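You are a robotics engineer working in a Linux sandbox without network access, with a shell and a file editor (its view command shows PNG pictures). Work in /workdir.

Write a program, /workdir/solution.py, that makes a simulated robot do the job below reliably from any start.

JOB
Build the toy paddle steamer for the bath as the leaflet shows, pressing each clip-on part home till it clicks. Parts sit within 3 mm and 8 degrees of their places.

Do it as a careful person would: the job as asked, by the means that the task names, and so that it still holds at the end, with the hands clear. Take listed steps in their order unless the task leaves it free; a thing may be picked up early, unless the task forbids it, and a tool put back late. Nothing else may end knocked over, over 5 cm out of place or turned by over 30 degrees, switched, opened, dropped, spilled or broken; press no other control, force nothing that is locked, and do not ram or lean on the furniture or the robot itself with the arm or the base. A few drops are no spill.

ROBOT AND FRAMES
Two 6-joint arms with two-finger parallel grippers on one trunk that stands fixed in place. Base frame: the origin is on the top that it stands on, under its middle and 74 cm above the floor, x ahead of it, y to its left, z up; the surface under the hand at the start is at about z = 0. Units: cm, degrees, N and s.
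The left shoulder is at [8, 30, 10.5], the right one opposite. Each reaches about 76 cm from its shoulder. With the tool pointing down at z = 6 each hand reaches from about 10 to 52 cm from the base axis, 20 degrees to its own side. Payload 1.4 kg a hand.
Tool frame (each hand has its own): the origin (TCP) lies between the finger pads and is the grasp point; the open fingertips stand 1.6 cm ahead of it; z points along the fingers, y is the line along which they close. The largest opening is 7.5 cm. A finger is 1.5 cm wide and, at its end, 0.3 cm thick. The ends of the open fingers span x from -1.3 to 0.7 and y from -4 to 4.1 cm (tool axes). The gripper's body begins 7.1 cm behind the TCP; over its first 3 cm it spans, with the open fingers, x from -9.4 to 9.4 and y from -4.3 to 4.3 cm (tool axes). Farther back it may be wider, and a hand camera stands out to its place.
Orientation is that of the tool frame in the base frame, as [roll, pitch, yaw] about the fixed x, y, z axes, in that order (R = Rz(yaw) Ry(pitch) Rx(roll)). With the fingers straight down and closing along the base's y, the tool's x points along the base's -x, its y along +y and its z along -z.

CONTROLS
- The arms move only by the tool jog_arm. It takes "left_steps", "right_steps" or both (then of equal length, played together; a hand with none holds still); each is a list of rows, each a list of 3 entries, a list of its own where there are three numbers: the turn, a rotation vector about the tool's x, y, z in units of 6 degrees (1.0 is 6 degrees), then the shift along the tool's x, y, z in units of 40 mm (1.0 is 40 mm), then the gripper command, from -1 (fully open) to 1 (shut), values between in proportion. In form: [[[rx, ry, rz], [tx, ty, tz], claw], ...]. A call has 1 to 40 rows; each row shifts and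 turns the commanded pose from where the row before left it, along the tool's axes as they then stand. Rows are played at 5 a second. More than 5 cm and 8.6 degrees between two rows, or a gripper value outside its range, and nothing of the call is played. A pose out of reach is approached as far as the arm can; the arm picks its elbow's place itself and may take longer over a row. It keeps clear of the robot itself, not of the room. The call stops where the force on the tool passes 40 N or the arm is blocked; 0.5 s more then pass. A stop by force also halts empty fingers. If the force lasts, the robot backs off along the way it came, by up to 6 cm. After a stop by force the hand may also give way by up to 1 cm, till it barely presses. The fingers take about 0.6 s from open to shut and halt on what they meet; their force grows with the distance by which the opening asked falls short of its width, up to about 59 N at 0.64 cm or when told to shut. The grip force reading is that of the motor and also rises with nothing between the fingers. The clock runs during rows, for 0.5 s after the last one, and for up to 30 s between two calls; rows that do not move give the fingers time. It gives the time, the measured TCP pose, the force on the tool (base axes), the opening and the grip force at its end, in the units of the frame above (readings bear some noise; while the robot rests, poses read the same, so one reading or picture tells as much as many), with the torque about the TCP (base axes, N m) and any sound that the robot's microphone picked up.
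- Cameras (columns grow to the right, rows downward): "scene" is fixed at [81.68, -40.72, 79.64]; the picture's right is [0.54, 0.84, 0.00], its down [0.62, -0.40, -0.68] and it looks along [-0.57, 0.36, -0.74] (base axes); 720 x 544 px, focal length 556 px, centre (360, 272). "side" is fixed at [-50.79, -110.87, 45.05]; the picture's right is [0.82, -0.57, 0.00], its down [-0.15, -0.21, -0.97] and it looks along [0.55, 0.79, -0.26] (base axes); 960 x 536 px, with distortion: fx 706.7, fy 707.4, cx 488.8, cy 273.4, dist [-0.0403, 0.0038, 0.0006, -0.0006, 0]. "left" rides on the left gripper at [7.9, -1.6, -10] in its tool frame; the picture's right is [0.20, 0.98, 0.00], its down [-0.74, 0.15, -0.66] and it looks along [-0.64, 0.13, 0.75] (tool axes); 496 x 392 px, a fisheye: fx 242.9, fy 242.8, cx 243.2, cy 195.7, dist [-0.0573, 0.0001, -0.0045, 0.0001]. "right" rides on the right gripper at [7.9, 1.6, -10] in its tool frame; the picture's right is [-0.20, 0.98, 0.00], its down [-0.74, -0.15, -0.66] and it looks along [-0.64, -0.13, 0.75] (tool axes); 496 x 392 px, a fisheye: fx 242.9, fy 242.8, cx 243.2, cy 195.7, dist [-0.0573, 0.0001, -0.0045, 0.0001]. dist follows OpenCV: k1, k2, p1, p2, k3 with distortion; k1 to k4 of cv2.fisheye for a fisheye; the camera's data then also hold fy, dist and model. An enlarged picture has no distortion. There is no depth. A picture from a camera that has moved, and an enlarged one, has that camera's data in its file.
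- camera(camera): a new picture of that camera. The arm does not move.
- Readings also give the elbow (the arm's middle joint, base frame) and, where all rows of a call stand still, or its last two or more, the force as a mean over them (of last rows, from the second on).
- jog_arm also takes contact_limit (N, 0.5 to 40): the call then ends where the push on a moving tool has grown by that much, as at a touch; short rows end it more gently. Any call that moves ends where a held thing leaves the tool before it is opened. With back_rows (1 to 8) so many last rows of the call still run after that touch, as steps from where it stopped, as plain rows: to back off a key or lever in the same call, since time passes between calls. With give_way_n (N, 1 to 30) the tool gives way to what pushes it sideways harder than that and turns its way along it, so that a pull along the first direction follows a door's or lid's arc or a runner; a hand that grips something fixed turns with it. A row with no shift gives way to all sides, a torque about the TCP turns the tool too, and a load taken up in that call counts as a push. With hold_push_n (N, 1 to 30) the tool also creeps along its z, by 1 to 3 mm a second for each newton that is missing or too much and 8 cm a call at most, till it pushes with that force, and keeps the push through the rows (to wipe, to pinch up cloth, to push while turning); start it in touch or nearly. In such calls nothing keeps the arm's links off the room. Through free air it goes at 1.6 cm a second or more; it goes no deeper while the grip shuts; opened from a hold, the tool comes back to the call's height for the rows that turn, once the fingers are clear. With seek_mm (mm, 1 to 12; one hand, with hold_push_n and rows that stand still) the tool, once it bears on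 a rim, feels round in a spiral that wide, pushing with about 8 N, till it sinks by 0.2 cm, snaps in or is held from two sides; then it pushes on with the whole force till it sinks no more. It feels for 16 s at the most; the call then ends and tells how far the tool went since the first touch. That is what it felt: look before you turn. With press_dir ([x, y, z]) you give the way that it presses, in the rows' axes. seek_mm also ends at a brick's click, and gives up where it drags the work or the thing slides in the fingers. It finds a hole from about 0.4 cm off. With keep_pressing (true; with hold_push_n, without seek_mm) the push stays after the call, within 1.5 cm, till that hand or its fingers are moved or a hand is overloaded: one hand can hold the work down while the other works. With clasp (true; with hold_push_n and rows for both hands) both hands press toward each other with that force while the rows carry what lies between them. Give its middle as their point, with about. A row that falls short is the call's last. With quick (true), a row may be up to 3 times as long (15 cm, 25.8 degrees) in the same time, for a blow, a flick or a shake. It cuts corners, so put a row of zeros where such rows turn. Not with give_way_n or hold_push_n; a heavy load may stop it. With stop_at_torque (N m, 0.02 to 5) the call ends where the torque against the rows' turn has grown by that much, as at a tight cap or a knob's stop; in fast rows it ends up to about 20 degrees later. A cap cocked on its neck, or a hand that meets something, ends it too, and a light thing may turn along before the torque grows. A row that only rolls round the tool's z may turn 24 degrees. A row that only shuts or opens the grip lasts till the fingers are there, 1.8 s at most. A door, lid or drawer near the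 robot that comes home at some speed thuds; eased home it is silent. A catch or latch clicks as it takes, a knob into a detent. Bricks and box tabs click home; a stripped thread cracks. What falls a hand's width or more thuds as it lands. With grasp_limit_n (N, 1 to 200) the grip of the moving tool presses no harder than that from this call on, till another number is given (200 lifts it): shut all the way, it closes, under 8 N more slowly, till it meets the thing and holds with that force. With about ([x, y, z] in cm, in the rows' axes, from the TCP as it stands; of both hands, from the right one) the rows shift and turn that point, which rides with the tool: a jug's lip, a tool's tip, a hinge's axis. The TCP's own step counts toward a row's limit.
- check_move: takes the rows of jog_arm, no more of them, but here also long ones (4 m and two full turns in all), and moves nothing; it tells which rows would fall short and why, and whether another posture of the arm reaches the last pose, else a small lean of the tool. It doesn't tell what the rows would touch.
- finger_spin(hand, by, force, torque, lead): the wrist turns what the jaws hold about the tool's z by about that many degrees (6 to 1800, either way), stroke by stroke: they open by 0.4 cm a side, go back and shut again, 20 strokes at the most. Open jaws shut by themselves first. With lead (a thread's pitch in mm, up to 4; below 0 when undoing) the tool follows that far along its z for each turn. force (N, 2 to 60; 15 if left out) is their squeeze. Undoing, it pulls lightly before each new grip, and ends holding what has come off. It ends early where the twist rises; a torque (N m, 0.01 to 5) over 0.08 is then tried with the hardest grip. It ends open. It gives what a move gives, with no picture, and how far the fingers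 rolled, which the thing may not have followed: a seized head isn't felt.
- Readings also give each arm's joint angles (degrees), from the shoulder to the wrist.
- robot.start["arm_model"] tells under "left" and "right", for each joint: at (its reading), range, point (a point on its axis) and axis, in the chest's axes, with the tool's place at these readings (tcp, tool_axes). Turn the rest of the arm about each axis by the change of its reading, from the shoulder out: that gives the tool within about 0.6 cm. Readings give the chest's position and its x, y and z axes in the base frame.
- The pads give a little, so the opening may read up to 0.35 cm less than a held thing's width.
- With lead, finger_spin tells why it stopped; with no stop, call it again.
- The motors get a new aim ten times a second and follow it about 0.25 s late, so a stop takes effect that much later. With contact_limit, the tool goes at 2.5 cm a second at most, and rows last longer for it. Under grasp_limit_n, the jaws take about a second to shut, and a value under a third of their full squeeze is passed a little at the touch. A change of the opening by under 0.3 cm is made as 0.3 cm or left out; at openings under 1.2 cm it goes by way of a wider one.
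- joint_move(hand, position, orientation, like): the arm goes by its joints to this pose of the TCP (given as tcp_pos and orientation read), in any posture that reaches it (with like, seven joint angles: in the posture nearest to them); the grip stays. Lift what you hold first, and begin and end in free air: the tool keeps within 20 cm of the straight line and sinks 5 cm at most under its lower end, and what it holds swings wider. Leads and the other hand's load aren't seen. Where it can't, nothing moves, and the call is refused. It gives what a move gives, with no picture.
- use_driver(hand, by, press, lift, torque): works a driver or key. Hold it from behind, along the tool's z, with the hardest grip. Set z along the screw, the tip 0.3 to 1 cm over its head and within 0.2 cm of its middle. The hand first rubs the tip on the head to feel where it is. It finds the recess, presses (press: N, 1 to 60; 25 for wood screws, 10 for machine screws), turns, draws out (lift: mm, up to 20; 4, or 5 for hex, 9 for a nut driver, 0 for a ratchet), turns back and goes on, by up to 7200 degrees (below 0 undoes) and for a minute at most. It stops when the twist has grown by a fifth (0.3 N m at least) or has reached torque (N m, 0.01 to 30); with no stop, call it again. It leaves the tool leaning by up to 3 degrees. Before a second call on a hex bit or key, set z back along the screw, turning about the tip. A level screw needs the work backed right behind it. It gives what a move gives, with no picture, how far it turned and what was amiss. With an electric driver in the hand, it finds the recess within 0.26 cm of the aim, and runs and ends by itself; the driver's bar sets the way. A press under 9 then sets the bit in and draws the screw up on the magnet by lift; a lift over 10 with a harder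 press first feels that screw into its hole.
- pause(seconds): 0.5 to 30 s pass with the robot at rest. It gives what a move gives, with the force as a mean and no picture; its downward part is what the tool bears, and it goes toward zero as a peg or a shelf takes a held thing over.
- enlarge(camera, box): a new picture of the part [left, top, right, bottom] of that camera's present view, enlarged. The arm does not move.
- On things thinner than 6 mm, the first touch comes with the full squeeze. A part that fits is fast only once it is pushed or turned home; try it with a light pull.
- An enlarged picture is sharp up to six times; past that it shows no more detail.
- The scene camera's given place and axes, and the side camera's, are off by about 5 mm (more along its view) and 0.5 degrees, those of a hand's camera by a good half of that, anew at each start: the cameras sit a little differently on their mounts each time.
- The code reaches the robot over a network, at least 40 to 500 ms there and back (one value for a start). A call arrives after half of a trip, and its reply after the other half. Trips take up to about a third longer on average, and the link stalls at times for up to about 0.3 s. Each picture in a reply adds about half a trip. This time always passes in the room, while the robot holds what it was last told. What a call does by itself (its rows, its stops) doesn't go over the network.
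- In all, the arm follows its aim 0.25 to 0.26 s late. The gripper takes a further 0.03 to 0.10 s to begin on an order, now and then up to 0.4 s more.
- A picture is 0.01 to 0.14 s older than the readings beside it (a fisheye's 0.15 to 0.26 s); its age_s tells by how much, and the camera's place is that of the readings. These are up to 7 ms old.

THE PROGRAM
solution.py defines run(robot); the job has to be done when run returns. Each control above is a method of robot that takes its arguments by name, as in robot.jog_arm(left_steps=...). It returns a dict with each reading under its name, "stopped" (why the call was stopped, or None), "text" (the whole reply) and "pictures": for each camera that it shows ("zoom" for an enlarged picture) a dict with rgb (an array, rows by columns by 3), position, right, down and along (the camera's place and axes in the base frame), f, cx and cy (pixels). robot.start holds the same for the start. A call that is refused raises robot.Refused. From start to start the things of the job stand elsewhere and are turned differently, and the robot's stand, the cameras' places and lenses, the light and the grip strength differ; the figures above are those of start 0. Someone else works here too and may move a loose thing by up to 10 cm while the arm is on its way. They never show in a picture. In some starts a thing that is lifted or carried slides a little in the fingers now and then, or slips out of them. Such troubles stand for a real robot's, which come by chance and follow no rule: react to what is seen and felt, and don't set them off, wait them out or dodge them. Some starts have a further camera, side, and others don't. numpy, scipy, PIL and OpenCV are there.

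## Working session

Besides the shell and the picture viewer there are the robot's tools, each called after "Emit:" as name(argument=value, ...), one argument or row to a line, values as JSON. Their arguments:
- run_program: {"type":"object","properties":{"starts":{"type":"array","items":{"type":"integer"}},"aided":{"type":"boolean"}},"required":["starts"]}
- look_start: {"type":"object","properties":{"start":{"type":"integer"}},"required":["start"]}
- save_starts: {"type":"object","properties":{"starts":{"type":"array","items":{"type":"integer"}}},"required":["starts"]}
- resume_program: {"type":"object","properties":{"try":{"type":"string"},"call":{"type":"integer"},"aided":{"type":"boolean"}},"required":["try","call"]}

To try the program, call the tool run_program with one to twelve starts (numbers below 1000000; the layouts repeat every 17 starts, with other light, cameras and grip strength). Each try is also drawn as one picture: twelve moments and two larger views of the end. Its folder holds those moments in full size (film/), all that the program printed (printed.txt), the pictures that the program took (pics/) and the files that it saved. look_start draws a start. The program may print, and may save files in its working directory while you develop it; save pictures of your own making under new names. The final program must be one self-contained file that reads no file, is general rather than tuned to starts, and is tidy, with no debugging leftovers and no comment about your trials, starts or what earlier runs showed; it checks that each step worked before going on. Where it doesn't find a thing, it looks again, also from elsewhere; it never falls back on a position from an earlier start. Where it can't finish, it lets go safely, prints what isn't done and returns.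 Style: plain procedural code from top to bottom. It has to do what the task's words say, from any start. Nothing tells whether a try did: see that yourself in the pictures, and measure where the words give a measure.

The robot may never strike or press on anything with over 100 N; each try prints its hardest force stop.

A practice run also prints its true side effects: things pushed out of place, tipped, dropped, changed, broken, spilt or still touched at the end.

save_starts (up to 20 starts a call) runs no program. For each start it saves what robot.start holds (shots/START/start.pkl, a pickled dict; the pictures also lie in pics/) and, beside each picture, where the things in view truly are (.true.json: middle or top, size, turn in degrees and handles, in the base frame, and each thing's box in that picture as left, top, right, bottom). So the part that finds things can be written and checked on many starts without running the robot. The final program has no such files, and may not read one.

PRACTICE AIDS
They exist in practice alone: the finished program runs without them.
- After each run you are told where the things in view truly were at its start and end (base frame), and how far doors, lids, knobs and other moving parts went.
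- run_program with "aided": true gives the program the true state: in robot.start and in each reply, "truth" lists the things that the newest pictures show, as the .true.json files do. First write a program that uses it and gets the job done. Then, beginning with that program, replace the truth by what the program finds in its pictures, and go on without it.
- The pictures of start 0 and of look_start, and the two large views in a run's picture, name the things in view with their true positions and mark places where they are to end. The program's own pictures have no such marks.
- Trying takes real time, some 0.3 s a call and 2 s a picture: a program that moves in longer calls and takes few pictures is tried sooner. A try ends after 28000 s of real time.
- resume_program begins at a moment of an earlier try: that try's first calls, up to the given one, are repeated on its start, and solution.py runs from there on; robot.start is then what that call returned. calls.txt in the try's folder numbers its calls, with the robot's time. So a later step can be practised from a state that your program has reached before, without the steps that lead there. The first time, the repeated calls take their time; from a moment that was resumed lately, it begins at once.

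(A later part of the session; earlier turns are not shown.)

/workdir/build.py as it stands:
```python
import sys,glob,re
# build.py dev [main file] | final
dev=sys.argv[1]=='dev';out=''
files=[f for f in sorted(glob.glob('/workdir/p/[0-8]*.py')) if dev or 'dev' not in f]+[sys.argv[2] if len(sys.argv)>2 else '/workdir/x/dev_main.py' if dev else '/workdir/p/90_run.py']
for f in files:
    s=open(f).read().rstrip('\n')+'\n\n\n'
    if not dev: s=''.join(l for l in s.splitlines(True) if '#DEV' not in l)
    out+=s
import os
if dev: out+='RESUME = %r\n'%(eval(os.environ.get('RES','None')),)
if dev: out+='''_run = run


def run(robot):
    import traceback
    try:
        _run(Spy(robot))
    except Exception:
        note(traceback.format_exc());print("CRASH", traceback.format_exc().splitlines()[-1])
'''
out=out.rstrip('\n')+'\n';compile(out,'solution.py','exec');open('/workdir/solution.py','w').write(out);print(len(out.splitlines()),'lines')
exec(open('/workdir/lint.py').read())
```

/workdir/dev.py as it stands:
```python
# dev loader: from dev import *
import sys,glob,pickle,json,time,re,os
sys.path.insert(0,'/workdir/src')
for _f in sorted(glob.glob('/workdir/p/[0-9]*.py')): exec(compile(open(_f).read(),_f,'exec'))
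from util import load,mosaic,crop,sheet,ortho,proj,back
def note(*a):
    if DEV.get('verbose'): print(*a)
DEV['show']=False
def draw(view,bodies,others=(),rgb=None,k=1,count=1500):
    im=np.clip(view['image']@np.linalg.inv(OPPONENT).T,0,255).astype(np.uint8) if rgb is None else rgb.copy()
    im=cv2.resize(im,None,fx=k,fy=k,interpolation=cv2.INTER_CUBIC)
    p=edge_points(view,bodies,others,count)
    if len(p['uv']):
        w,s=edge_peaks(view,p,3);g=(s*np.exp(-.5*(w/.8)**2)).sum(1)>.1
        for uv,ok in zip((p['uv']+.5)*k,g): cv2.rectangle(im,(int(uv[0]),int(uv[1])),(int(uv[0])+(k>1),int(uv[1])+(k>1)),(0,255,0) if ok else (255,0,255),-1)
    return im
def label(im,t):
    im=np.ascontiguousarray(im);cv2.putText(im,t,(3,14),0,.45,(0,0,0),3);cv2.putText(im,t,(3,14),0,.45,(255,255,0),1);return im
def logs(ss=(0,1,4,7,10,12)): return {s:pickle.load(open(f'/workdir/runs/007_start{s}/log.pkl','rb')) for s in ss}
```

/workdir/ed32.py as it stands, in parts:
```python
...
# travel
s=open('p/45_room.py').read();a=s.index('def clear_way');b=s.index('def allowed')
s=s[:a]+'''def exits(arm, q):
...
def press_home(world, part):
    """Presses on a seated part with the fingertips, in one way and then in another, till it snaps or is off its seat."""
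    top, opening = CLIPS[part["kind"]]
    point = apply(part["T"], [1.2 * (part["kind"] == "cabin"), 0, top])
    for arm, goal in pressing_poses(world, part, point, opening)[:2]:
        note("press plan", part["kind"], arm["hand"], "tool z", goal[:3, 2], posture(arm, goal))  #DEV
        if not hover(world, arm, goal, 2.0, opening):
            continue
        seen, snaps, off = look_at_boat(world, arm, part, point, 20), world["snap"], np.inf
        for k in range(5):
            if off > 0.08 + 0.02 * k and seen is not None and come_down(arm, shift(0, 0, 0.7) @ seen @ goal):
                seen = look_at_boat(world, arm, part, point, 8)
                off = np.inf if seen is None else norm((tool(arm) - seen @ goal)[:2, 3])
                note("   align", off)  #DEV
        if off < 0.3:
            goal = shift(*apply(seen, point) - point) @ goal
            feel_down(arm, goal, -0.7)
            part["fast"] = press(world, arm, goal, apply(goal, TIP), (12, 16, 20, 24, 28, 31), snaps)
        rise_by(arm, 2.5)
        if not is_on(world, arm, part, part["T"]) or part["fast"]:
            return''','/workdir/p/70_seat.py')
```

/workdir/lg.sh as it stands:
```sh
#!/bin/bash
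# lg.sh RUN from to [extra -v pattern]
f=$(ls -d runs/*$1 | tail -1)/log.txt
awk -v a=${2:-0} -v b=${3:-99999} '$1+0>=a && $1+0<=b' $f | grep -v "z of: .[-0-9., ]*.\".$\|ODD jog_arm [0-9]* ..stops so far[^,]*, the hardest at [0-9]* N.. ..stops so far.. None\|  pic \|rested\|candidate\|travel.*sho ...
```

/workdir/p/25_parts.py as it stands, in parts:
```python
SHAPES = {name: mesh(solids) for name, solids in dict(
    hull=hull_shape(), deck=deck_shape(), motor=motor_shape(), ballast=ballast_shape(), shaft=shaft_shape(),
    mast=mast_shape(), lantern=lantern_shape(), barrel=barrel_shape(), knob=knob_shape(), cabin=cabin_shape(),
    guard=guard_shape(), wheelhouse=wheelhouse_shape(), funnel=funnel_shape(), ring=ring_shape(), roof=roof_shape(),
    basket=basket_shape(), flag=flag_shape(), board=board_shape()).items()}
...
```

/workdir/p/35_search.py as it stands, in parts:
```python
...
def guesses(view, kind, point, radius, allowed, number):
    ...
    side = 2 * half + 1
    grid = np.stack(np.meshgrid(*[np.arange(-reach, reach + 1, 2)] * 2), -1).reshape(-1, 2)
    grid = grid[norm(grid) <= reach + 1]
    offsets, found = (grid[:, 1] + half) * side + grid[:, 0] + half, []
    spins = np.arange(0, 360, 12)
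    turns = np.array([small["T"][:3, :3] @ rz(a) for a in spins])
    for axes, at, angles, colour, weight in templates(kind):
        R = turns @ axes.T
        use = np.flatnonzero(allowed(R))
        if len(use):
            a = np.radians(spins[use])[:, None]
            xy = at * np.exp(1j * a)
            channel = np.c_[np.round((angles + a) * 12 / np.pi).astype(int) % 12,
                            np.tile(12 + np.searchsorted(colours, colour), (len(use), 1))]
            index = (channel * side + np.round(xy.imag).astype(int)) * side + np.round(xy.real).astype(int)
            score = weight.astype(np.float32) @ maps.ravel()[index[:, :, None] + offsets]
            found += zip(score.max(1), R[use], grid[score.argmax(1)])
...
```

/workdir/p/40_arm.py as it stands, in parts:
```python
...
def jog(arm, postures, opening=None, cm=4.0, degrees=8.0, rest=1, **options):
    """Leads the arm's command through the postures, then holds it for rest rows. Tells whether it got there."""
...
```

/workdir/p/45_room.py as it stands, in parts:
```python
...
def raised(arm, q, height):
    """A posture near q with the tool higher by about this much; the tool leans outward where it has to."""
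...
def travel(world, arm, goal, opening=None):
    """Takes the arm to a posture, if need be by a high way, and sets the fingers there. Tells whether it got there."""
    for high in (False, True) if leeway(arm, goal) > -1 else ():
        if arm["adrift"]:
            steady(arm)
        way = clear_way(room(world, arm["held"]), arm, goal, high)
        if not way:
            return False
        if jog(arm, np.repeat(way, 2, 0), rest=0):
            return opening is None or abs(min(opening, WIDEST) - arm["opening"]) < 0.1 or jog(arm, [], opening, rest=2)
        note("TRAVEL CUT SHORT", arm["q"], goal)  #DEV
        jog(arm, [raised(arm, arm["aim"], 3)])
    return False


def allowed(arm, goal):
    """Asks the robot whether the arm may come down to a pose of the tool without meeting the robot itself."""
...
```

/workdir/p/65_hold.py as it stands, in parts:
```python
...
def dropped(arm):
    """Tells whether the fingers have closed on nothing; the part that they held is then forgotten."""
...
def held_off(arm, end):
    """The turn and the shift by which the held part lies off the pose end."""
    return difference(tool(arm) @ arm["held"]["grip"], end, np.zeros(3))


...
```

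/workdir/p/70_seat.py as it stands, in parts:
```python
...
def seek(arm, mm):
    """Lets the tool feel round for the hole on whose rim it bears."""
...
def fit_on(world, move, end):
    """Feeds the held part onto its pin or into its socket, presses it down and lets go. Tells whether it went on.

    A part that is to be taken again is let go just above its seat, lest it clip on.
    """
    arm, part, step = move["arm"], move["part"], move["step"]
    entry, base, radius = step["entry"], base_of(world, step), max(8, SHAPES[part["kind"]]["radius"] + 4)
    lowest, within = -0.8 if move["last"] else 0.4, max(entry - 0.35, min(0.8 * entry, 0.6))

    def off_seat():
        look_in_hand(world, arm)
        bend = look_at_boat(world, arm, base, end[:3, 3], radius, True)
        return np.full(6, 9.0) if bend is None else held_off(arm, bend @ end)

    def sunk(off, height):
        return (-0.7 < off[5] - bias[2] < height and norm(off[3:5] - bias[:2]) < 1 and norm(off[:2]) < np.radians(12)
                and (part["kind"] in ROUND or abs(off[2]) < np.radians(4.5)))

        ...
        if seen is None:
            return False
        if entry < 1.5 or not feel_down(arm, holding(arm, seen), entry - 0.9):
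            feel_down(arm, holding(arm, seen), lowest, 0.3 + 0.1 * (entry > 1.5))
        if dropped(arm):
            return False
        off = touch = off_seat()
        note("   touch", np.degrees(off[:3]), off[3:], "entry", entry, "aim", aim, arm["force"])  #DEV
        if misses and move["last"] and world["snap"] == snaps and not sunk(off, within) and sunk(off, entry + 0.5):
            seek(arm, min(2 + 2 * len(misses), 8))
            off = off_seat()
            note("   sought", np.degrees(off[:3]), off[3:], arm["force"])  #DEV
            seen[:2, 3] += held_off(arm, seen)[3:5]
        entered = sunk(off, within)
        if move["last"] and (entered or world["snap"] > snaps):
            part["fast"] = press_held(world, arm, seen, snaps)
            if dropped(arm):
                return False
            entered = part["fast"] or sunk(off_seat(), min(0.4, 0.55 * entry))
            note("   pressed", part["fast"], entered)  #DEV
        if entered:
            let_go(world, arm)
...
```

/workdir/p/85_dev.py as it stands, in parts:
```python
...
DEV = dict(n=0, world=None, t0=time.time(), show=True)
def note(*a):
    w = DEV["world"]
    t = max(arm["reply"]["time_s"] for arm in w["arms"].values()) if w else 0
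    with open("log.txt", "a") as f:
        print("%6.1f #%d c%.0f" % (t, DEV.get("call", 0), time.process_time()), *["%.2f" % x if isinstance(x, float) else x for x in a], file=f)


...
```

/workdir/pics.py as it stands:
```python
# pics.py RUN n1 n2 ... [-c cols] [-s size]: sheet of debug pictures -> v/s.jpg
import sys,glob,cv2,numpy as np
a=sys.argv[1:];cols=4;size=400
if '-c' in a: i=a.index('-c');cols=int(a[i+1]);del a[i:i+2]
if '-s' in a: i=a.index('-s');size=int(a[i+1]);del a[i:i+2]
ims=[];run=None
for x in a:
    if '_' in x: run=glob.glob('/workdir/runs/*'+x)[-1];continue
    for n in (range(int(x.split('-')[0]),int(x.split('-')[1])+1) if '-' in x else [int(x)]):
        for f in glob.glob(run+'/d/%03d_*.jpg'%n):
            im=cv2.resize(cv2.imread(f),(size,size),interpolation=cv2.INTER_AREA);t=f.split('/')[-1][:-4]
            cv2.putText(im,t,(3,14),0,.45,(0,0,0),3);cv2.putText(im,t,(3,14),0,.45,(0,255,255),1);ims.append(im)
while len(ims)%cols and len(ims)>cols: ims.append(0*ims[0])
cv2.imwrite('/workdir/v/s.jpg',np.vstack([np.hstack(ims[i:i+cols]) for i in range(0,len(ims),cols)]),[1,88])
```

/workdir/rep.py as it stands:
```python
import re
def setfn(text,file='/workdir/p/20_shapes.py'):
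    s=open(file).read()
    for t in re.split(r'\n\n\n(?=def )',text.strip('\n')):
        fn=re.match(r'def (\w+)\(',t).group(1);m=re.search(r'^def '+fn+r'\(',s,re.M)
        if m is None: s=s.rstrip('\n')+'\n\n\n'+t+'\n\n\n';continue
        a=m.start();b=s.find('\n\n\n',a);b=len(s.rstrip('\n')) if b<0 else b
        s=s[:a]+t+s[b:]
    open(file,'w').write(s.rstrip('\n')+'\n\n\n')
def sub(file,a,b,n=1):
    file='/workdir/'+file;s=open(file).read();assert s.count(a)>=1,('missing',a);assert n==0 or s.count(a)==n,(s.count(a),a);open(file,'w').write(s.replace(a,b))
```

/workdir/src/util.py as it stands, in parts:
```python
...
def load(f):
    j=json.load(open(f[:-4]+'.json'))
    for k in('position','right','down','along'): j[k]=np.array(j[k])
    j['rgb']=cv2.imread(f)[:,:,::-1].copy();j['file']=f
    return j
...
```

```bash
cd /workdir; ls STOP; rm -f STOP; pkill -f "sleep 560"; python sm.py 032; grep -n "STEP 3" runs/032_start5/log.txt; awk '/STEP 3 /{f=1} f' runs/032_start5/log.txt | grep -v "pic \|rested\|down \|settled" | cut -c1-190 | head -90
```

```text
== 032_start2
   216 ballast: P6s P8s g P3 g on? OK
   419 deck: P3 g m S m S m S m S m S on? OK
   627 mast: P2 g m SNAP on? OK
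   829 knob: P26s P26s P26s g P9 g m SNAP on? OK
   1047 guard: P7s P10 g P2 P10 g SLIP cut DROP LOST-guar P2 P10 g SNAP on? OK
   1332 funnel: P3 P7 g m SNAP on? OK
   1408 funnel: P7 g SLIP cut DROP LOST-funn P7 g SNAP on? OK
   1621 ring: P4 na P4 na P4 g on? OK
   1809 flag: P18s P18s g P13s P13s g on? on? P4 g SNAP on? OK
   1971 look_over: on? on? on?
== 032_start5
   216 ballast: P8s g SLIP cut DROP LOST-ball P3 g on? OK
   427 deck: P4 g SLIP cut DROP LOST-deck NP NP NP NP NP NP FAIL
   560 look_over:
642: 427.6 #310 c56 STEP 3 deck rss ['375204', '187684']
 427.6 #310 c56 STEP 3 deck rss ['375204', '187684']
 427.6 #310 c56 plan deck take 1.40 (best 1.23) put 2.61 total 4.01 (seat best 2.61) h 0 g 39 3.93 end 0 1 [42.77 -0.48  4.86] 1.00
 427.6 #311 c56    allowed? every row is in reach
 427.6 #311 c56    hover 0.00 [1.6 1.6 1.6 1.6 1.6 1.6 1.6 1.6 1.6 1.6]
 427.6 #311 c56 travel left [-70.69   5.83  18.17  61.45  -8.65  97.78] 1 short 0.40 
 438.6 #315 c56 locate left reach 0.43 support 0.74 n 672 [-0.29  0.05  0.15] [ 0.05 -0.04  0.03] chi 2.3
 438.6 #316 c56 refit guard support 0.80 n 516 [ 0.2   0.08 -0.12] [-0.06 -0.14 -0.3 ]
 438.6 #317 c57 refit guard support 0.81 n 480 [ 0.55  0.32 -0.43] [-0.23 -0.2  -0.37]
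 438.6 #318 c57 refit basket support 0.82 n 267 [0.64 0.13 0.  ] [-0.09  0.05 -0.2 ]
 438.6 #319 c57 refit deck support 0.83 n 611 [ 0.07  0.08 -0.17] [-0.12 -0.02 -0.24]
 438.6 #319 c57    off [-0.25  0.19  1.64] gap 0.59 spare 2.2 True
 443.7 #321 c57 refit deck support 0.83 n 583 [-0.01  0.    0.08] [-0.05 -0.07 -0.12]
 443.7 #321 c57    off [-0.02 -0.04  0.04] gap 0.59 spare 2.2 True
 447.9 #324 c57 at grasp [-0.04  0.14 -0.06] [ 0.3 -1.   1.2]
 450.6 #326 c57 closed gap 3.91 width 3.93 49.60 [ 1.1 -2.1  4.9]
 451.8 #328 c57 refit deck support 0.80 n 570 [ 0.03 -0.1  -0.01] [-0.03 -0.07 -0.07]
 451.8 #328 c57 grip off plan [0.01 0.05 0.01] [-0.01  0.06 -0.02]
 451.8 #328 c57    suited turn 0.00 gap 0.30 free 9.2
 451.8 #328 c57    hover 0.00 [1.15 1.6  1.6  1.6  1.6  1.6  1.6  1.6  1.6  1.6 ]
 451.8 #328 c57 travel left [-39.71  42.84 -44.14  79.94  -9.71  48.91] 1 short 0.40 
 451.8 #329 c57 ODD jog_arm 329 ['stopped in row 5 (left hand): the held thing left the tool; the commanded pose is now the measured one']
 454.9 #329 c57 TRAVEL CUT SHORT [-57.78  21.43  -5.13  65.54  -8.44  77.87] [-39.71  42.84 -44.14  79.94  -9.71  48.91]
 456.9 #331 c57 travel left [-39.71  42.84 -44.14  79.94  -9.71  48.91] 1 short 0.40 
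 465.0 #334 c58 locate left reach 0.41 support 0.67 n 187 [-0.37  0.03 -0.12] [ 0.09 -0.39  0.05] chi 14.1
 465.0 #335 c58 DROPPED deck
 465.0 #335 c58 LOST deck
 465.0 #335 c58 FIND deck [42.64 -0.2   8.57]
 465.0 #335 c58 travel left [ -5.05  -0.23  25.68  34.28 -46.18 -67.36] 1 short 0.40 
 471.4 #337 c58 locate left reach 0.43 support 0.72 n 606 [-0.2   0.04 -0.08] [-0.1   0.25 -0.06] chi 7.9
 471.4 #339 c58 identify [42.64 -0.2   5.8 ] []
 471.4 #340 c59 identify [34.89  0.31  1.75] [('deck', '0.26')]
 471.4 #341 c59 identify [33.09  3.25  1.75] [('deck', '0.28')]
 471.4 #342 c59 identify [ 30.81 -16.03   1.75] [('deck', '0.26')]
 471.4 #342 c59 travel left [ 85. -10.   5.  82.   0.   0.] 1 short 0.40 
 479.7 #343 c59 travel right [15.61  2.76 25.36 24.42 40.84 77.94] 1 short 0.40 
 484.7 #345 c59 locate right reach 0.47 support 0.72 n 680 [ 0.01  0.38 -0.29] [-0.13 -0.05  0.01] chi 5.4
 484.7 #347 c60 identify [42.64 -0.2   5.8 ] []
 484.7 #348 c60 identify [34.31 -1.23  1.75] [('deck', '0.30')]
 484.7 #349 c60 identify [ 30.78 -15.16   1.75] [('deck', '0.30')]
 484.7 #350 c61 identify [30.74 -6.09  1.75] [('deck', '0.26')]
 484.7 #350 c61 travel right [  29.14   28.14  -31.56   78.8    28.03 -111.08] 1 short 0.40 
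 494.5 #352 c61 locate right reach 0.49 support 0.77 n 622 [-0.45  0.61 -0.11] [-0.11  0.15 -0.07] chi 12.9
 494.5 #354 c61 identify [42.64 -0.2   5.8 ] [('deck', '0.32')]
 494.5 #355 c62 identify [32.07  0.09  1.75] [('deck', '0.29')]
 494.5 #356 c62 identify [18.84 -8.14  1.  ] [('deck', '0.39')]
 494.5 #357 c62 identify [28.4  -2.22  1.75] [('deck', '0.34')]
 494.5 #357 c62 lead deck 0.39 [23.12 -2.98 -1.67]
 494.5 #357 c62 travel right [-85. -10.   5.  82.  -0.  -0.] 1 short 0.40 
 505.6 #358 c62 travel left [ -5.86 -18.46  43.19  59.32 -51.8  -35.03] 1 short 0.40 
 509.4 #360 c62 locate left reach 0.46 support 0.69 n 434 [-0.31  0.47 -0.27] [-0.4   0.23 -0.01] chi 18.8
 509.4 #361 c63 identify [23.12 -2.98 -1.67] []
 509.4 #361 c63 lead deck 0.34 [30.46 -3.99  1.9 ]
 509.4 #361 c63 travel left [ -6.01 -14.88  33.22  56.34 -51.31 -47.73] 1 short 0.40 
 512.4 #363 c63 locate left reach 0.44 support 0.71 n 471 [-0.26  0.37 -0.18] [-0.21 -0.03  0.03] chi 6.1
 512.4 #364 c63 identify [30.46 -3.99  1.9 ] [('deck', '0.60')]
 512.4 #364 c64 NO PLAN deck
 512.4 #364 c64 travel left [ -5.25 -18.49  36.12  65.86 -52.08 -36.31] 1 short 0.40 
 515.5 #366 c64 locate left reach 0.43 support 0.71 n 424 [-0.26  0.14  0.28] [-0.03  0.08  0.08] chi 6.0
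 515.5 #367 c64 locate left reach 0.13 support 0.72 n 419 [-0.06  0.11  0.02] [-0.    0.02  0.02] chi 1.6
 515.5 #368 c64 refit guard support 0.80 n 529 [-0.02 -0.2   0.5 ] [ 0.26 -0.38 -0.06]
 515.5 #369 c64 refit guard support 0.81 n 526 [-0.29 -0.1   0.42] [ 0.02 -0.48 -0.08]
 515.5 #370 c64 identify [24.43 -3.1   1.57] []
 515.5 #371 c64 refit deck support 0.82 n 363 [-0.06  0.13  0.06] [ 0.14 -0.49 -0.68]
 515.5 #371 c65 NO PLAN deck
 515.5 #371 c67 travel left [ -4.83 -18.77  36.2   66.02 -52.18 -36.23] 1 short 0.40 
 522.2 #373 c67 locate left reach 0.24 support 0.74 n 425 [-0.04  0.08 -0.03] [-0.04  0.06  0.01] chi 1.5
 522.2 #374 c67 locate left reach 0.12 support 0.73 n 427 [-0.02  0.01 -0.01] [ 0.    0.02 -0.01] chi 0.3
 522.2 #375 c67 refit guard support 0.80 n 525 [ 0.2  -0.2   0.14] [ 0.03 -0.19 -0.17]
 522.2 #376 c67 refit guard support 0.80 n 522 [ 0.22  0.12 -0.25] [-0.06 -0.12 -0.18]
 522.2 #377 c68 identify [24.38 -3.09  1.58] []
 522.2 #378 c68 refit deck support 0.82 n 366 [ 0.13 -0.02 -0.06] [ 0.13 -0.49 -0.74]
 522.2 #378 c68 NO PLAN deck
 522.2 #378 c68 travel left [ 85. -10.   5.  82.   0.   0.] 1 short 0.40 
 529.7 #379 c68 travel right [  4.7  -22.61  40.78  61.87  50.09  40.35] 1 short 0.40 
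 533.5 #381 c68 locate right reach 0.48 support 0.78 n 491 [-0.17 -0.01 -0.4 ] [-0.15 -0.09  0.08] chi 9.2
 533.5 #382 c68 locate right reach 0.12 support 0.79 n 496 [-0.04 -0.01 -0.05] [-0.02  0.02  0.02] chi 1.7
 533.5 #383 c68 refit guard support 0.83 n 428 [0.55 0.92 0.26] [-0.07 -0.07  0.23]
 533.5 #384 c69 identify [24.32 -3.06  1.57] [('deck', '0.30')]
 533.5 #385 c69 refit deck support 0.77 n 422 [0.25 0.7  0.08] [ 0.15 -0.42 -0.5 ]
 533.5 #385 c69 NO PLAN deck
 533.5 #385 c71 travel right [  2.27 -24.02  41.15  64.5   49.99  38.3 ] 1 short 0.40 
 539.9 #387 c71 locate right reach 0.30 support 0.78 n 483 [ 0.14 -0.11 -0.25] [0.06 0.02 0.14] chi 6.7
 539.9 #388 c71 locate right reach 0.12 support 0.79 n 477 [-0.02 -0.02  0.01] [0.02 0.01 0.  ] chi 0.7
 539.9 #389 c72 refit guard support 0.82 n 431 [0.57 0.81 0.11] [-0.02 -0.03  0.11]
 539.9 #390 c72 identify [24.3  -3.84  1.59] [('deck', '0.30')]
 539.9 #391 c72 refit deck support 0.77 n 420 [0.06 0.11 0.14] [ 0.12  0.34 -0.49]
 539.9 #391 c72 NO PLAN deck
 539.9 #391 c72 travel right [-85. -10.   5.  82.  -0.  -0.] 1 short 0.40 
 546.8 #392 c72 travel left [-25.19  -7.11  12.49  75.15 -36.44  88.99] 1 short 0.40 
 553.3 #394 c72 locate left reach 0.46 support 0.73 n 547 [-0.15  0.62  0.18] [-0.14 -0.07 -0.1 ] chi 12.3ls: cannot access 'STOP': No such file or directory
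```

```bash
cd /workdir && ls runs/032_start5/d | tail -32 | tr '\n' ' '; python - <<'E'
from dev import *
w=pickle.load(open('runs/032_start5/w19.pkl','rb'))
for p in w['parts']:
    if p['kind']=='deck': print(p['T'],p['failed'] if np.isscalar(p['failed']) else p['failed'].max(),SHAPES['deck']['middle'],SHAPES['deck']['V'].min(0),SHAPES['deck']['V'].max(0))
E
python pics.py 032_start5 $(ls runs/032_start5/d | grep deck | tail -9 | cut -c1-3 | sed 's/^0*//' | tr '\n' ' ') -c 3 -s 520
```

```text
150_deck_0.34.jpg 151_locate.jpg 152_locate.jpg 153_deck_0.60.jpg 154_locate.jpg 155_locate.jpg 156_refit_guard.jpg 157_refit_guard.jpg 158_refit_deck.jpg 159_locate.jpg 160_locate.jpg 161_refit_guard.jpg 162_refit_guard.jpg 163_refit_deck.jpg 164_locate.jpg 165_locate.jpg 166_refit_guard.jpg 167_refit_deck.jpg 168_locate.jpg 169_locate.jpg 170_refit_guard.jpg 171_refit_deck.jpg 172_locate.jpg 173_locate.jpg 174_refit_guard.jpg 175_refit_guard.jpg 176_refit_deck.jpg 177_locate.jpg 178_locate.jpg 179_refit_guard.jpg 180_refit_guard.jpg 181_refit_deck.jpg [[-0.89 -0.45  0.09 24.73]
 [-0.45  0.89 -0.06 -2.39]
 [-0.05 -0.1  -0.99  2.35]
 [ 0.    0.    0.    1.  ]] 0 [0.14 0.   0.78] [-12.8   -6.59   0.  ] [13.09  6.59  1.56]
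```

View /workdir/v/s.jpg

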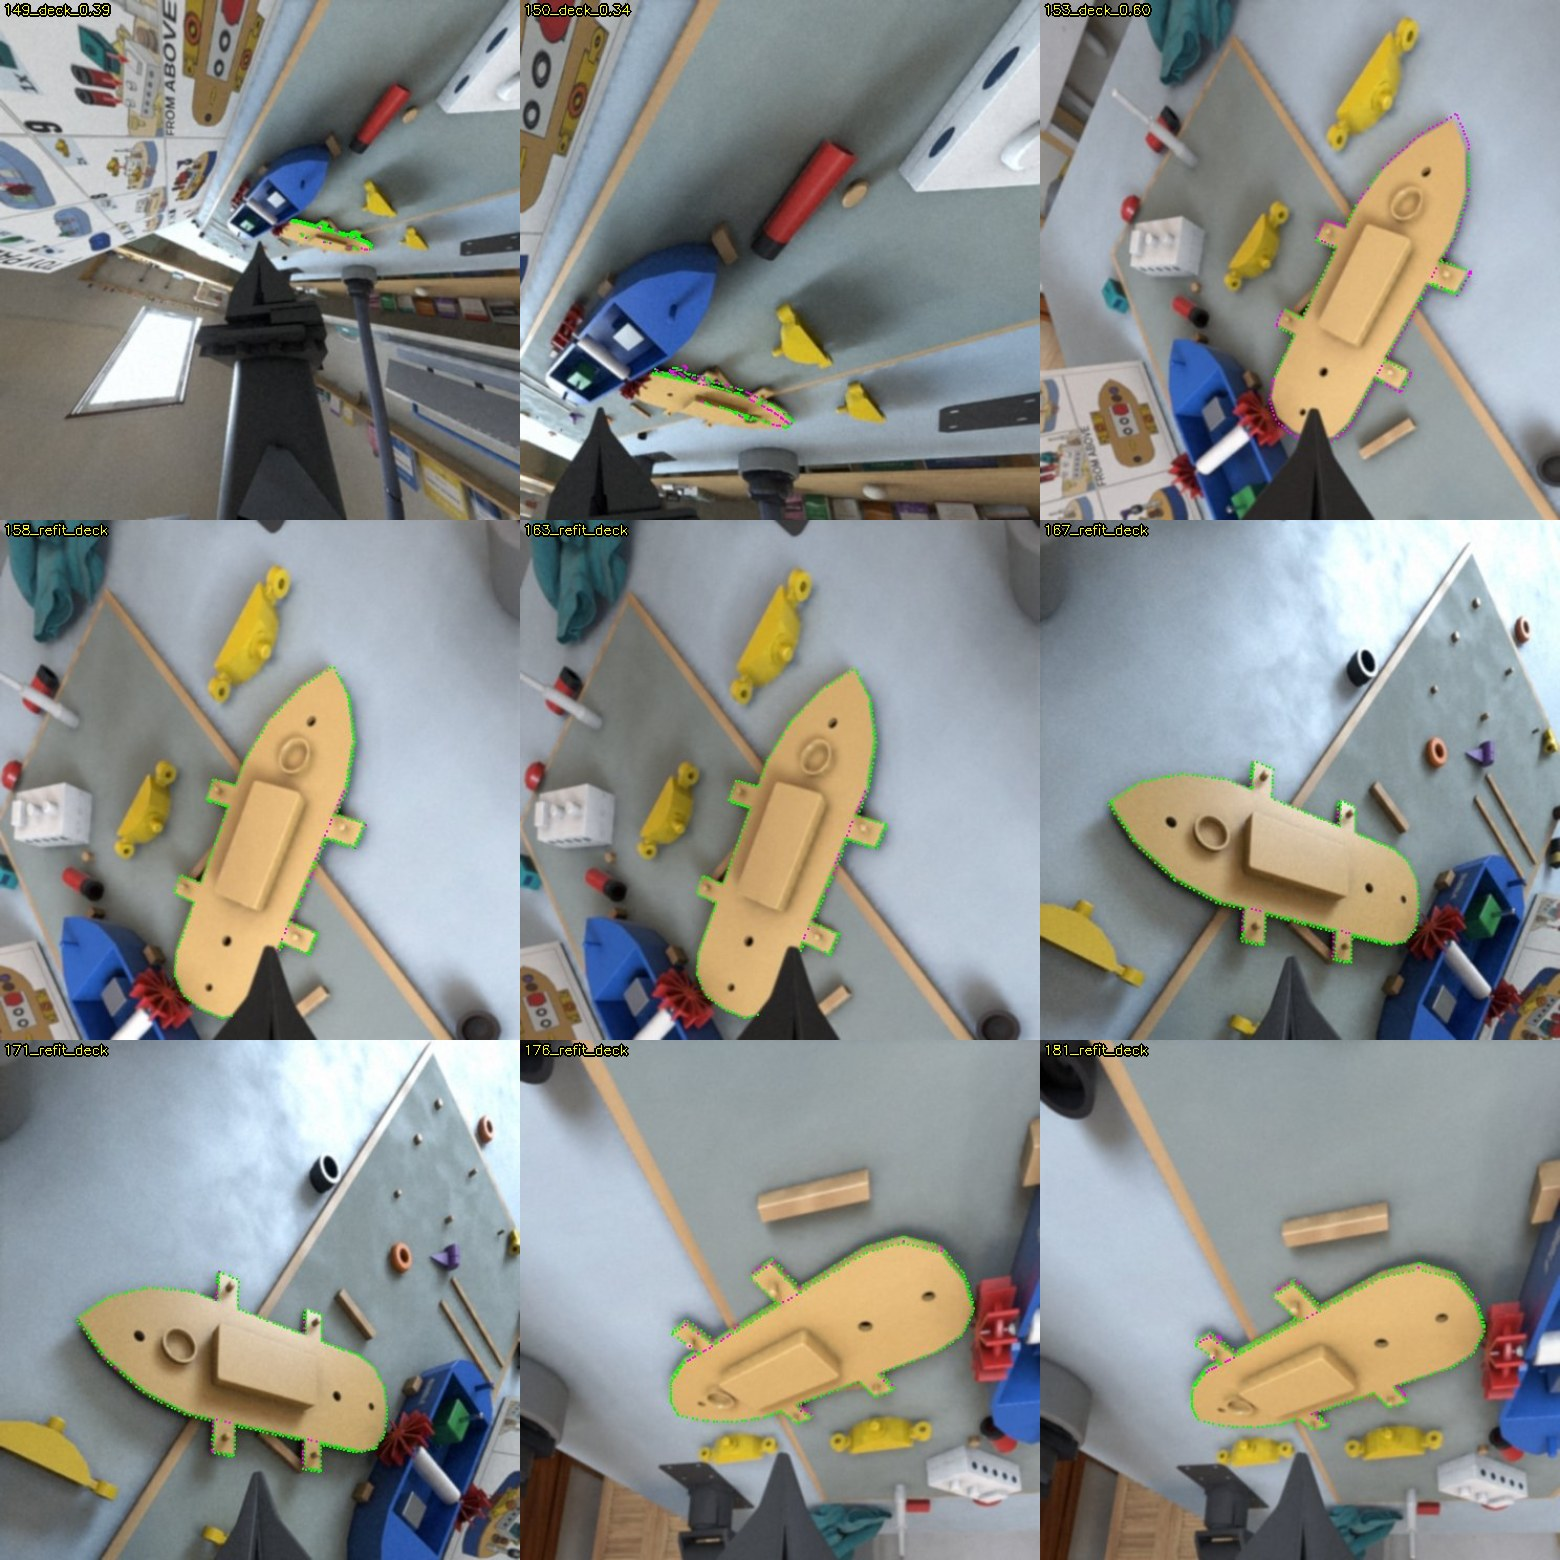

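```bash
cd /workdir && W=190 ./lg.sh 032_start2 440 640 'pic \|rested\|refit\|locate\|settled\|hover\|suited' | head -90; grep -n "def deck_shape" -A16 p/20_shapes.py;  grep -n "def hull_shape" -A32 p/20_shapes.py
```

```text
 440.0 #298 closed gap 3.92 width 3.93 48.30 [2.8 2.8 4.1]
 441.2 #300 grip off plan [-0.07 0.17 0.07] [0.02 -0. 0.02]
 441.2 #300 travel right [24.41 28.82 -19.6 80.81 -1.63 -68.16] 29 short -0.07 
 452.0 #306 align [-0.23 0.07 -0.48] [-0.05 -0.09 0.06] [1.4 -0.1 -0.7] [-0.05 -0.15 0.54 -0.62 0.45 -0.38]
 455.2 #308 align [-0.04 0.08 0.04] [-0.01 -0.04 0.01] [2.4 2. 0.4] [-0.01 -0.23 0.67 -0.77 0.43 -0.33]
 457.1 #309 down 1.90 [-0.09 -0.08 1.89] [3.8 2.2 5.5]
 457.1 #311 boat support 0.81 [-0.08 0.06 0.1 ] [0.04 0. -0.05]
 457.1 #311 touch [0.27 0.12 -0.01] [-0.13 -0.07 1.94] entry 1.84 aim [0. 0. 0.] [3.8 2.2 5.5]
 457.1 #311 MISS deck 1 bias [-0.01 -0.04 0.06]
 462.7 #315 align [0.05 -0.16 -0.04] [-0. 0.07 0.41] [0.3 -0.3 1.7] [-0.06 -0.11 0.61 -0.73 0.44 -0.36]
 465.9 #317 align [0.09 -0.18 -0. ] [-0.03 0.09 0.07] [0. 0.5 0.9] [-0.11 -0.01 0.54 -0.66 0.45 -0.44]
 469.1 #319 align [-0.05 0.09 0.09] [-0.02 -0.04 -0.13] [1.8 2. 1.6] [-0.08 -0.04 0.4 -0.55 0.43 -0.36]
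 471.1 #320 down 1.76 [-0.05 -0.04 1.84] [1.8 0.3 5.1]
 471.1 #322 boat support 0.83 [-0.1 0.11 0.12] [0.01 0.01 -0.04]
 471.1 #322 touch [0.23 0.04 0.06] [-0.03 -0.06 1.94] entry 1.84 aim [0.04 -0.01 0.06] [1.8 0.3 5.1]
 471.1 #323 ODD jog_arm 323 ['the right tool went since the first touch: [-0.25, 0.24, -0.92]', 'stopped in row 3 (right hand): it sank and bears again, or is held from two sides; the comman
 483.1 #323 SEEK 4 [-0.27 0.21 -1. ] [-2.2 -1.9 0.9] tool z [0.02 -0.01 -1. ]
 483.1 #325 boat support 0.83 [-0.35 0.14 0.63] [-0.11 0.14 -0.14]
 483.1 #325 sought [4.72 -0.77 0.61] [-0.2 0.15 1.04] [-2.2 -1.9 0.9]
 486.2 #326 press 8.00 [-0.02 0.04 0.67] [-2.9 -5. 10.7] low 0.00
 487.2 #327 press 10.00 [-0.03 0.07 0.66] [-2.7 -3.8 11.5] low 0.00
 488.6 #330 boat support 0.83 [-0.46 0.25 0.82] [-0.11 0.17 -0.18]
 488.6 #330 pressed False False
 488.6 #330 MISS deck 2 bias [-0.01 -0.06 0.09]
 494.7 #334 align [0.07 0.28 -0.22] [-0.22 0.38 0.13] [1.9 2. 1. ] [-0.2 -0.15 0.39 -0.67 0.37 -0.63]
 497.9 #336 align [-0.28 0.39 -0.07] [-0.12 -0.13 -0.28] [4.9 3.1 0.5] [-0.13 -0.26 0.13 -0.61 0.37 -0.59]
 501.3 #338 align [-0.18 -0.21 -0.19] [-0.02 -0.03 -0.03] [4.5 2.6 0.7] [-0.17 -0.32 0.14 -0.57 0.48 -0.75]
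 503.3 #339 down 1.86 [0.06 -0.08 2. ] [3. 2.6 0.6]
 504.5 #340 down 1.56 [0.11 -0.09 1.79] [4.4 2.3 5.1]
 504.5 #342 boat support 0.85 [0.02 0.1 -0.14] [0.06 -0.11 -0.06]
 504.5 #342 touch [0.25 -0.31 0.08] [0.16 0.05 1.96] entry 1.84 aim [0.09 0.02 0.09] [4.4 2.3 5.1]
 504.5 #343 ODD jog_arm 343 ['the right tool went since the first touch: [-0.25, 0.49, -0.81]', 'stopped in row 3 (right hand): it sank and bears again, or is held from two sides; the comman
 516.0 #343 SEEK 6 [-0.27 0.4 -0.85] [5.6 5.4 3.7] tool z [0.02 -0.22 -0.98]
 516.0 #345 boat support 0.84 [0.15 0.34 -0.12] [0.02 -0.15 -0.07]
 516.0 #345 sought [-4.29 -1.28 0.83] [-0.05 0.33 1.07] [5.6 5.4 3.7]
 519.2 #346 press 8.00 [0.06 0.07 0.81] [2. 3.9 11.7] low 0.00
 520.5 #347 press 10.00 [0.04 0.12 0.78] [3.5 2.7 14.6] low 0.00
 522.1 #350 boat support 0.86 [0.11 0.14 -0.17] [-0.01 -0.23 -0.02]
 522.1 #350 pressed False False
 522.1 #350 MISS deck 3 bias [-0.01 -0.07 0.11]
 528.4 #354 align [0.52 0.63 0.1 ] [-0.1 0.47 0.09] [3.6 2. 0.6] [-0.19 -0.59 0.39 -0.74 0.03 -0.71]
 531.7 #356 align [0.28 0.28 -0.32] [-0.13 -0.05 0.08] [2.4 2.3 0.7] [-0.08 -0.61 0.6 -0.99 -0.16 -0.81]
 534.9 #358 align [0.09 -0.09 0.1 ] [-0. 0.05 0.02] [2.1 0.7 1.7] [-0.1 -0.51 0.39 -0.85 -0.2 -0.76]
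 536.9 #359 down 1.91 [0.02 -0.01 2. ] [2. 1.7 1.9]
 538.0 #360 down 1.61 [0. 0.06 1.8 ] [2.4 1.2 5.7]
 538.0 #362 boat support 0.83 [0.03 0.14 0.07] [0.02 -0. -0.06]
 538.0 #362 touch [0.22 -0.17 0.16] [0.02 -0.1 1.97] entry 1.84 aim [0.04 -0.19 0.11] [2.4 1.2 5.7]
 538.0 #363 ODD jog_arm 363 ['the right tool went since the first touch: [-0.3, 0.42, -0.96]', 'stopped in row 3 (right hand): it sank and bears again, or is held from two sides; the command
 549.9 #363 SEEK 8 [-0.32 0.42 -1. ] [-0.2 0.9 2.5] tool z [0.02 -0.1 -1. ]
 549.9 #365 boat support 0.83 [-0.23 0.19 0.38] [-0.1 0.11 -0.1 ]
 549.9 #365 sought [4.19 -0.99 0.62] [-0.22 0.21 1. ] [-0.2 0.9 2.5]
 553.0 #366 press 8.00 [-0.01 0.06 0.63] [-3.6 -4.9 8.2] low 0.00
 554.3 #367 press 10.00 [-0.01 0.05 0.58] [0.7 -2.2 14.8] low 0.00
 555.9 #370 boat support 0.83 [-0.43 0.51 0.64] [-0.14 0.18 -0.19]
 555.9 #370 pressed False False
 555.9 #370 MISS deck 4 bias [-0.01 -0.07 0.12]
 562.0 #374 align [0.21 0.25 -0.6 ] [-0.15 0.2 0.21] [2.7 1.6 -0.1] [-0.17 -0.67 0.49 -1.07 -0.33 -1.11]
 565.1 #376 align [-0.08 0.01 -0.02] [-0.05 -0.04 -0.01] [2.6 2.4 0.9] [-0.13 -0.58 0.34 -1.04 -0.3 -1.11]
 567.2 #377 down 1.88 [0. -0.05 1.95] [1.6 1.7 0.2]
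 568.4 #378 down 1.58 [0.02 -0.07 1.69] [1.6 1.2 1.1]
 569.6 #379 down 1.28 [0.02 -0.07 1.54] [-2.1 -1.5 1.8]
 570.8 #380 down 0.98 [-0.02 -0.14 1.47] [4.5 3.7 8.2]
 570.8 #382 boat support 0.83 [0.1 0.02 0.06] [-0. 0.1 -0.11]
 570.8 #382 touch [-0.49 -0.07 0.08] [-0.06 -0.13 1.71] entry 1.84 aim [-0.04 0.11 0.12] [4.5 3.7 8.2]
 570.8 #383 ODD jog_arm 383 ['the right tool went since the first touch: [-0.2, 0.28, -0.77]', 'stopped in row 3 (right hand): it sank and bears again, or is held from two sides; the command
 579.9 #383 SEEK 8 [-0.26 0.22 -0.75] [-2.3 -1.4 1.2] tool z [0.03 -0.21 -0.98]
 579.9 #385 boat support 0.83 [-0.36 0.18 0.37] [-0.07 0.05 -0.15]
 579.9 #385 sought [4.02 -1.54 1.33] [-0.28 0.12 1. ] [-2.3 -1.4 1.2]
 583.2 #386 press 8.00 [0.09 0.19 0.56] [-3.5 -5.6 8.5] low 0.00
 584.4 #387 press 10.00 [0.1 0.21 0.54] [-3.5 -6. 11. ] low 0.00
 586.2 #390 boat support 0.83 [-0.39 0.47 0.52] [-0.14 0.18 -0.14]
 586.2 #390 pressed False False
 586.2 #390 MISS deck 5 bias [0. 0.01 -0.03]
 592.1 #394 align [1. -0.61 -0.18] [0.18 0.31 0.23] [-5.6 -3.7 -2.4] [-0.03 -0.4 0.15 -0.59 -0.61 -1.11]
 595.3 #396 align [0.18 0.12 -0.19] [-0.07 -0.1 0.25] [0.1 0.2 1.4] [0.11 -0.24 0.25 -0.83 -0.73 -1.04]
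 598.5 #398 align [-0.37 0.01 0.09] [-0.06 -0.06 -0.11] [-1. 0.3 0.7] [0.06 -0.24 0.04 -0.74 -0.57 -1.09]
 600.5 #399 down 1.78 [0.03 -0.04 1.72] [-5.9 -2.5 -0.9]
 601.8 #400 down 1.48 [-0.04 -0.17 1.63] [5.6 3.6 6.7]
 601.8 #402 boat support 0.83 [0.07 0.39 0.02] [0.09 0.01 -0.12]
 601.8 #402 touch [-0.51 -0.15 0.03] [-0.15 -0.06 1.74] entry 1.84 aim [-0.02 0.14 -0.03] [5.6 3.6 6.7]
 601.8 #403 ODD jog_arm 403 ['the right tool went since the first touch: [0.06, 0.42, -1.59]', 'stopped in row 3 (right hand): it sank and bears again, or is held from two sides; the command
 616.1 #403 SEEK 8 [0.05 0.32 -1.56] [-5.7 -3.2 -2.3] tool z [0. -0.35 -0.94]
 616.1 #405 boat support 0.76 [-0.07 0.3 0.28] [0.01 -0.09 -0.11]
 616.1 #405 sought [-0.55 -0.41 0.29] [0.02 0.15 0.13] [-5.7 -3.2 -2.3]
 619.7 #406 press 8.00 [0.01 0.13 -0.11] [4.3 6.2 11.3] low 0.00
 620.9 #407 press 10.00 [0.06 0.13 -0.15] [-1.8 0.5 9.4] low 0.00
 622.7 #410 boat support 0.75 [-0.15 0.34 0.03] [0.03 -0.08 -0.08]
 622.7 #410 pressed False True
 627.0 #414 IS ON? deck 0.83 free 0.84 colour 0.61 [-0.17 0.11 0.19] [0.09 0.11 0.04] False False
 627.0 #414 RESULT deck True fast False 0 0
27:def deck_shape():
28-    top = 0.4
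29-    solids = [prism(both_sides(STERN + BOW), 0, top, "tan")]
30-    for x in (-4.4, 3.4):
31-        solids += mirrored(box(x - 0.79, x + 0.79, 4.2, 6.59, 0.04, top, "tan"),
32-                           pin(x, 5.5, 0.245, top, top + 0.69, "tan", 0.06))
33-    block = [(0.4 + i * (4.18 - u), j * (1.965 - v)) for i in (1, -1) for j in (1, -1)
34-             for u, v in ((0, 0.3), (0.03, 0.17), (0.1, 0.08), (0.18, 0.03), (0.3, 0))]
35-    solids += [prism(block, top, 1.56, "tan"),
36-               put(lathe([(1.17, top), (1.17, 0.9), (1.0, 0.9), (1.0, top)], "tan"), shift(6.98, 0, 0))]
37-    return solids + [put(spot(r, "none"), shift(x, 0, top)) for x, r in ((-10.9, 0.34), (-6.9, 0.43), (9.5, 0.34))]
38-
39-
40-def motor_shape():
41-    return [box(-1.6, 1.6, -1.4, 1.4, 0, 3.2, "green", 0.13), pin(0, 0, 0.25, 3.2, 5.4, "steel", 0.12)]
42-
43-
16:def hull_shape():
17-    top, aft, fore, beam, inner, slot, half = 3.96, STERN[-1][0], BOW[-1][0], 4.31, 3.9, -0.5, 0.36
18-    solids = [prism(both_sides(end), 0, top, "blue") for end in (STERN, BOW)]
19-    solids += [box(aft, fore, -inner, inner, 0, 0.4, "blue")]
20-    solids += mirrored(box(slot - half, slot + half, inner, beam, 0, 2.75, "blue"), *[
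21-        slab([(end, 0), (slot + s * half, 0), (slot + s * half, top - 0.35), (slot + s * 0.55, top), (end, top)],
22-             inner, beam, "blue") for end, s in ((aft, -1), (fore, 1))])
23-    solids += [pin(x, 0, 0.29, top, top + 1.59, "blue") for x in (-10.9, 9.5)]
24-    return solids + socket(-6.9, 1.755, 1.555) + socket(3.5, 1.45, 1.45)
25-
26-
27-def deck_shape():
28-    top = 0.4
29-    solids = [prism(both_sides(STERN + BOW), 0, top, "tan")]
30-    for x in (-4.4, 3.4):
31-        solids += mirrored(box(x - 0.79, x + 0.79, 4.2, 6.59, 0.04, top, "tan"),
32-                           pin(x, 5.5, 0.245, top, top + 0.69, "tan", 0.06))
33-    block = [(0.4 + i * (4.18 - u), j * (1.965 - v)) for i in (1, -1) for j in (1, -1)
34-             for u, v in ((0, 0.3), (0.03, 0.17), (0.1, 0.08), (0.18, 0.03), (0.3, 0))]
35-    solids += [prism(block, top, 1.56, "tan"),
36-               put(lathe([(1.17, top), (1.17, 0.9), (1.0, 0.9), (1.0, top)], "tan"), shift(6.98, 0, 0))]
37-    return solids + [put(spot(r, "none"), shift(x, 0, top)) for x, r in ((-10.9, 0.34), (-6.9, 0.43), (9.5, 0.34))]
38-
39-
40-def motor_shape():
41-    return [box(-1.6, 1.6, -1.4, 1.4, 0, 3.2, "green", 0.13), pin(0, 0, 0.25, 3.2, 5.4, "steel", 0.12)]
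42-
43-
44-def ballast_shape():
45-    return [box(-1.29, 1.29, -1.29, 1.29, 0, 2.385, "steel")]
46-
47-
48-def shaft_shape():
```

```bash
cd /workdir && python - <<'E'
from rep import *
sub('p/70_seat.py','''max(entry - 0.35, min(0.8 * entry, 0.6))''','''min(0.8 * entry, 0.4 + 0.3 * entry, 0.8)''')
sub('p/70_seat.py','''        if misses and move["last"] and world["snap"] == snaps and not sunk(off, within) and sunk(off, entry + 0.5):
            seek(arm, min(2 + 2 * len(misses), 8))
            off = off_seat()
            note("   sought", np.degrees(off[:3]), off[3:], arm["force"])  #DEV
            seen[:2, 3] += held_off(arm, seen)[3:5]
''','''        seeks, before = 3 * (move["last"] and (len(misses) > 0 or entry > 1.5)), entry + 0.5
        while seeks and world["snap"] == snaps and sunk(off, before) and not sunk(off, within):
            seek(arm, min(4 + len(misses), 8))
            seeks, before, off = seeks - 1, off[5] - bias[2] - 0.15, off_seat()
            note("   sought", np.degrees(off[:3]), off[3:], arm["force"])  #DEV
            seen[:2, 3] += held_off(arm, seen)[3:5]
''')
sub('p/45_room.py','''        jog(arm, [raised(arm, arm["aim"], 3)])
    return False''','''        jog(arm, [raised(arm, arm["aim"], 3)], rest=2)
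        if arm["held"] and dropped(arm):
            return False
    return False''')
sub('p/35_search.py','''        use = np.flatnonzero(allowed(R))''','''        use = np.flatnonzero(allowed(R) & (R[:, 2, 2] > (0.3 if kind == "deck" else -1.1)))''')
E
grep "saved w03" runs/032_start[25]/log.txt; RES="('/workdir/runs/032_start2/w03.pkl',3,4)" python build.py dev
```

```text
runs/032_start2/log.txt: 419.4 #285 c42 saved w03.pkl call 285
runs/032_start5/log.txt: 427.6 #310 c56 saved w03.pkl call 310
2849 lines
```

Emit:
resume_program(
  try="032_start2",
  call=285,
)

```text
start 2: the program ran to its end; ended at 575 s after 78 calls; force stops 0; side effects: none; picture: runs/033_start2/film.png
truly, at the start (base frame, cm): ballast weight middle [36.2, 13.4, 2.1], turned -67.0 degrees; clockwork motor middle [46.0, 23.6, 3.2], turned -37.0 degrees; paddle shaft middle [43.4, 3.4, 3.5], turned -90.0 degrees; boat deck middle [28.6, -17.5, 2.5], turned -90.0 degrees; life ring middle [21.0, 18.2, 1.1], turned -104.0 degrees; life ring middle [22.3, 3.1, 1.3], turned -160.0 degrees; cargo barrel middle [45.8, 10.8, 2.2], turned -62.0 degrees; lookout basket middle [29.6, -1.3, 1.7], turned -46.0 degrees; winding knob middle [52.4, 8.8, 0.8], turned -38.0 degrees; boat cabin middle [47.2, -43.9, 2.9], turned 7.0 degrees; paddle guard middle [31.8, -42.2, 2.1], turned 51.0 degrees; boat funnel middle [40.8, -32.7, 1.9], turned 82.0 degrees; paddle guard middle [21.3, -41.9, 2.1], turned 146.0 degrees; boat funnel middle [38.9, -46.9, 1.9], turned 19.0 degrees; wheelhouse middle [50.8, -53.3, 2.4], turned 91.0 degrees; wheelhouse roof middle [37.4, -55.2, 1.7], turned 143.0 degrees
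truly, at the end (base frame, cm): ballast weight middle [42.3, -21.0, 2.6], turned 90.0 degrees; clockwork motor middle [42.3, -10.6, 4.1], turned -90.0 degrees; paddle shaft middle [42.5, -17.0, 4.0], turned -90.0 degrees; boat deck middle [42.3, -17.4, 5.7], turned -90.0 degrees; life ring middle [21.0, 18.2, 1.1], turned -105.0 degrees; life ring middle [22.3, 3.1, 1.3], turned -160.0 degrees; cargo barrel middle [45.8, 10.8, 2.2], turned -62.0 degrees; lookout basket middle [29.6, -1.3, 1.7], turned -46.0 degrees; winding knob middle [52.5, 8.8, 0.8], turned -36.0 degrees; boat cabin middle [47.2, -43.9, 2.9], turned 7.0 degrees; paddle guard middle [31.8, -42.2, 2.1], turned 51.0 degrees; boat funnel middle [40.8, -32.7, 1.9], turned 82.0 degrees; paddle guard middle [21.2, -41.9, 2.0], turned 146.0 degrees; boat funnel middle [38.9, -46.9, 1.9], turned 19.0 degrees; wheelhouse middle [50.8, -53.3, 2.4], turned 91.0 degrees; wheelhouse roof middle [37.4, -55.2, 1.7], turned 143.0 degrees
Not done: the mast is not on the hull.
Not done: the lantern is not on the hull.
Not done: the barrel is not on the deck.
Not done: the knob is not on the motor.
Not done: the cabin is not on the deck.
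Not done: the guard is not on the deck.
Not done: the guard is not on the deck.
Not done: the wheelhouse is not on the cabin.
Not done: the funnel is not on the cabin.
Not done: the funnel is not on the cabin.
Not done: the ring is not on the guard.
Not done: the ring is not on the guard.
Not done: the roof is not on the wheelhouse.
Not done: the basket is not on the mast.
Not done: the flag is not on the mast.
```

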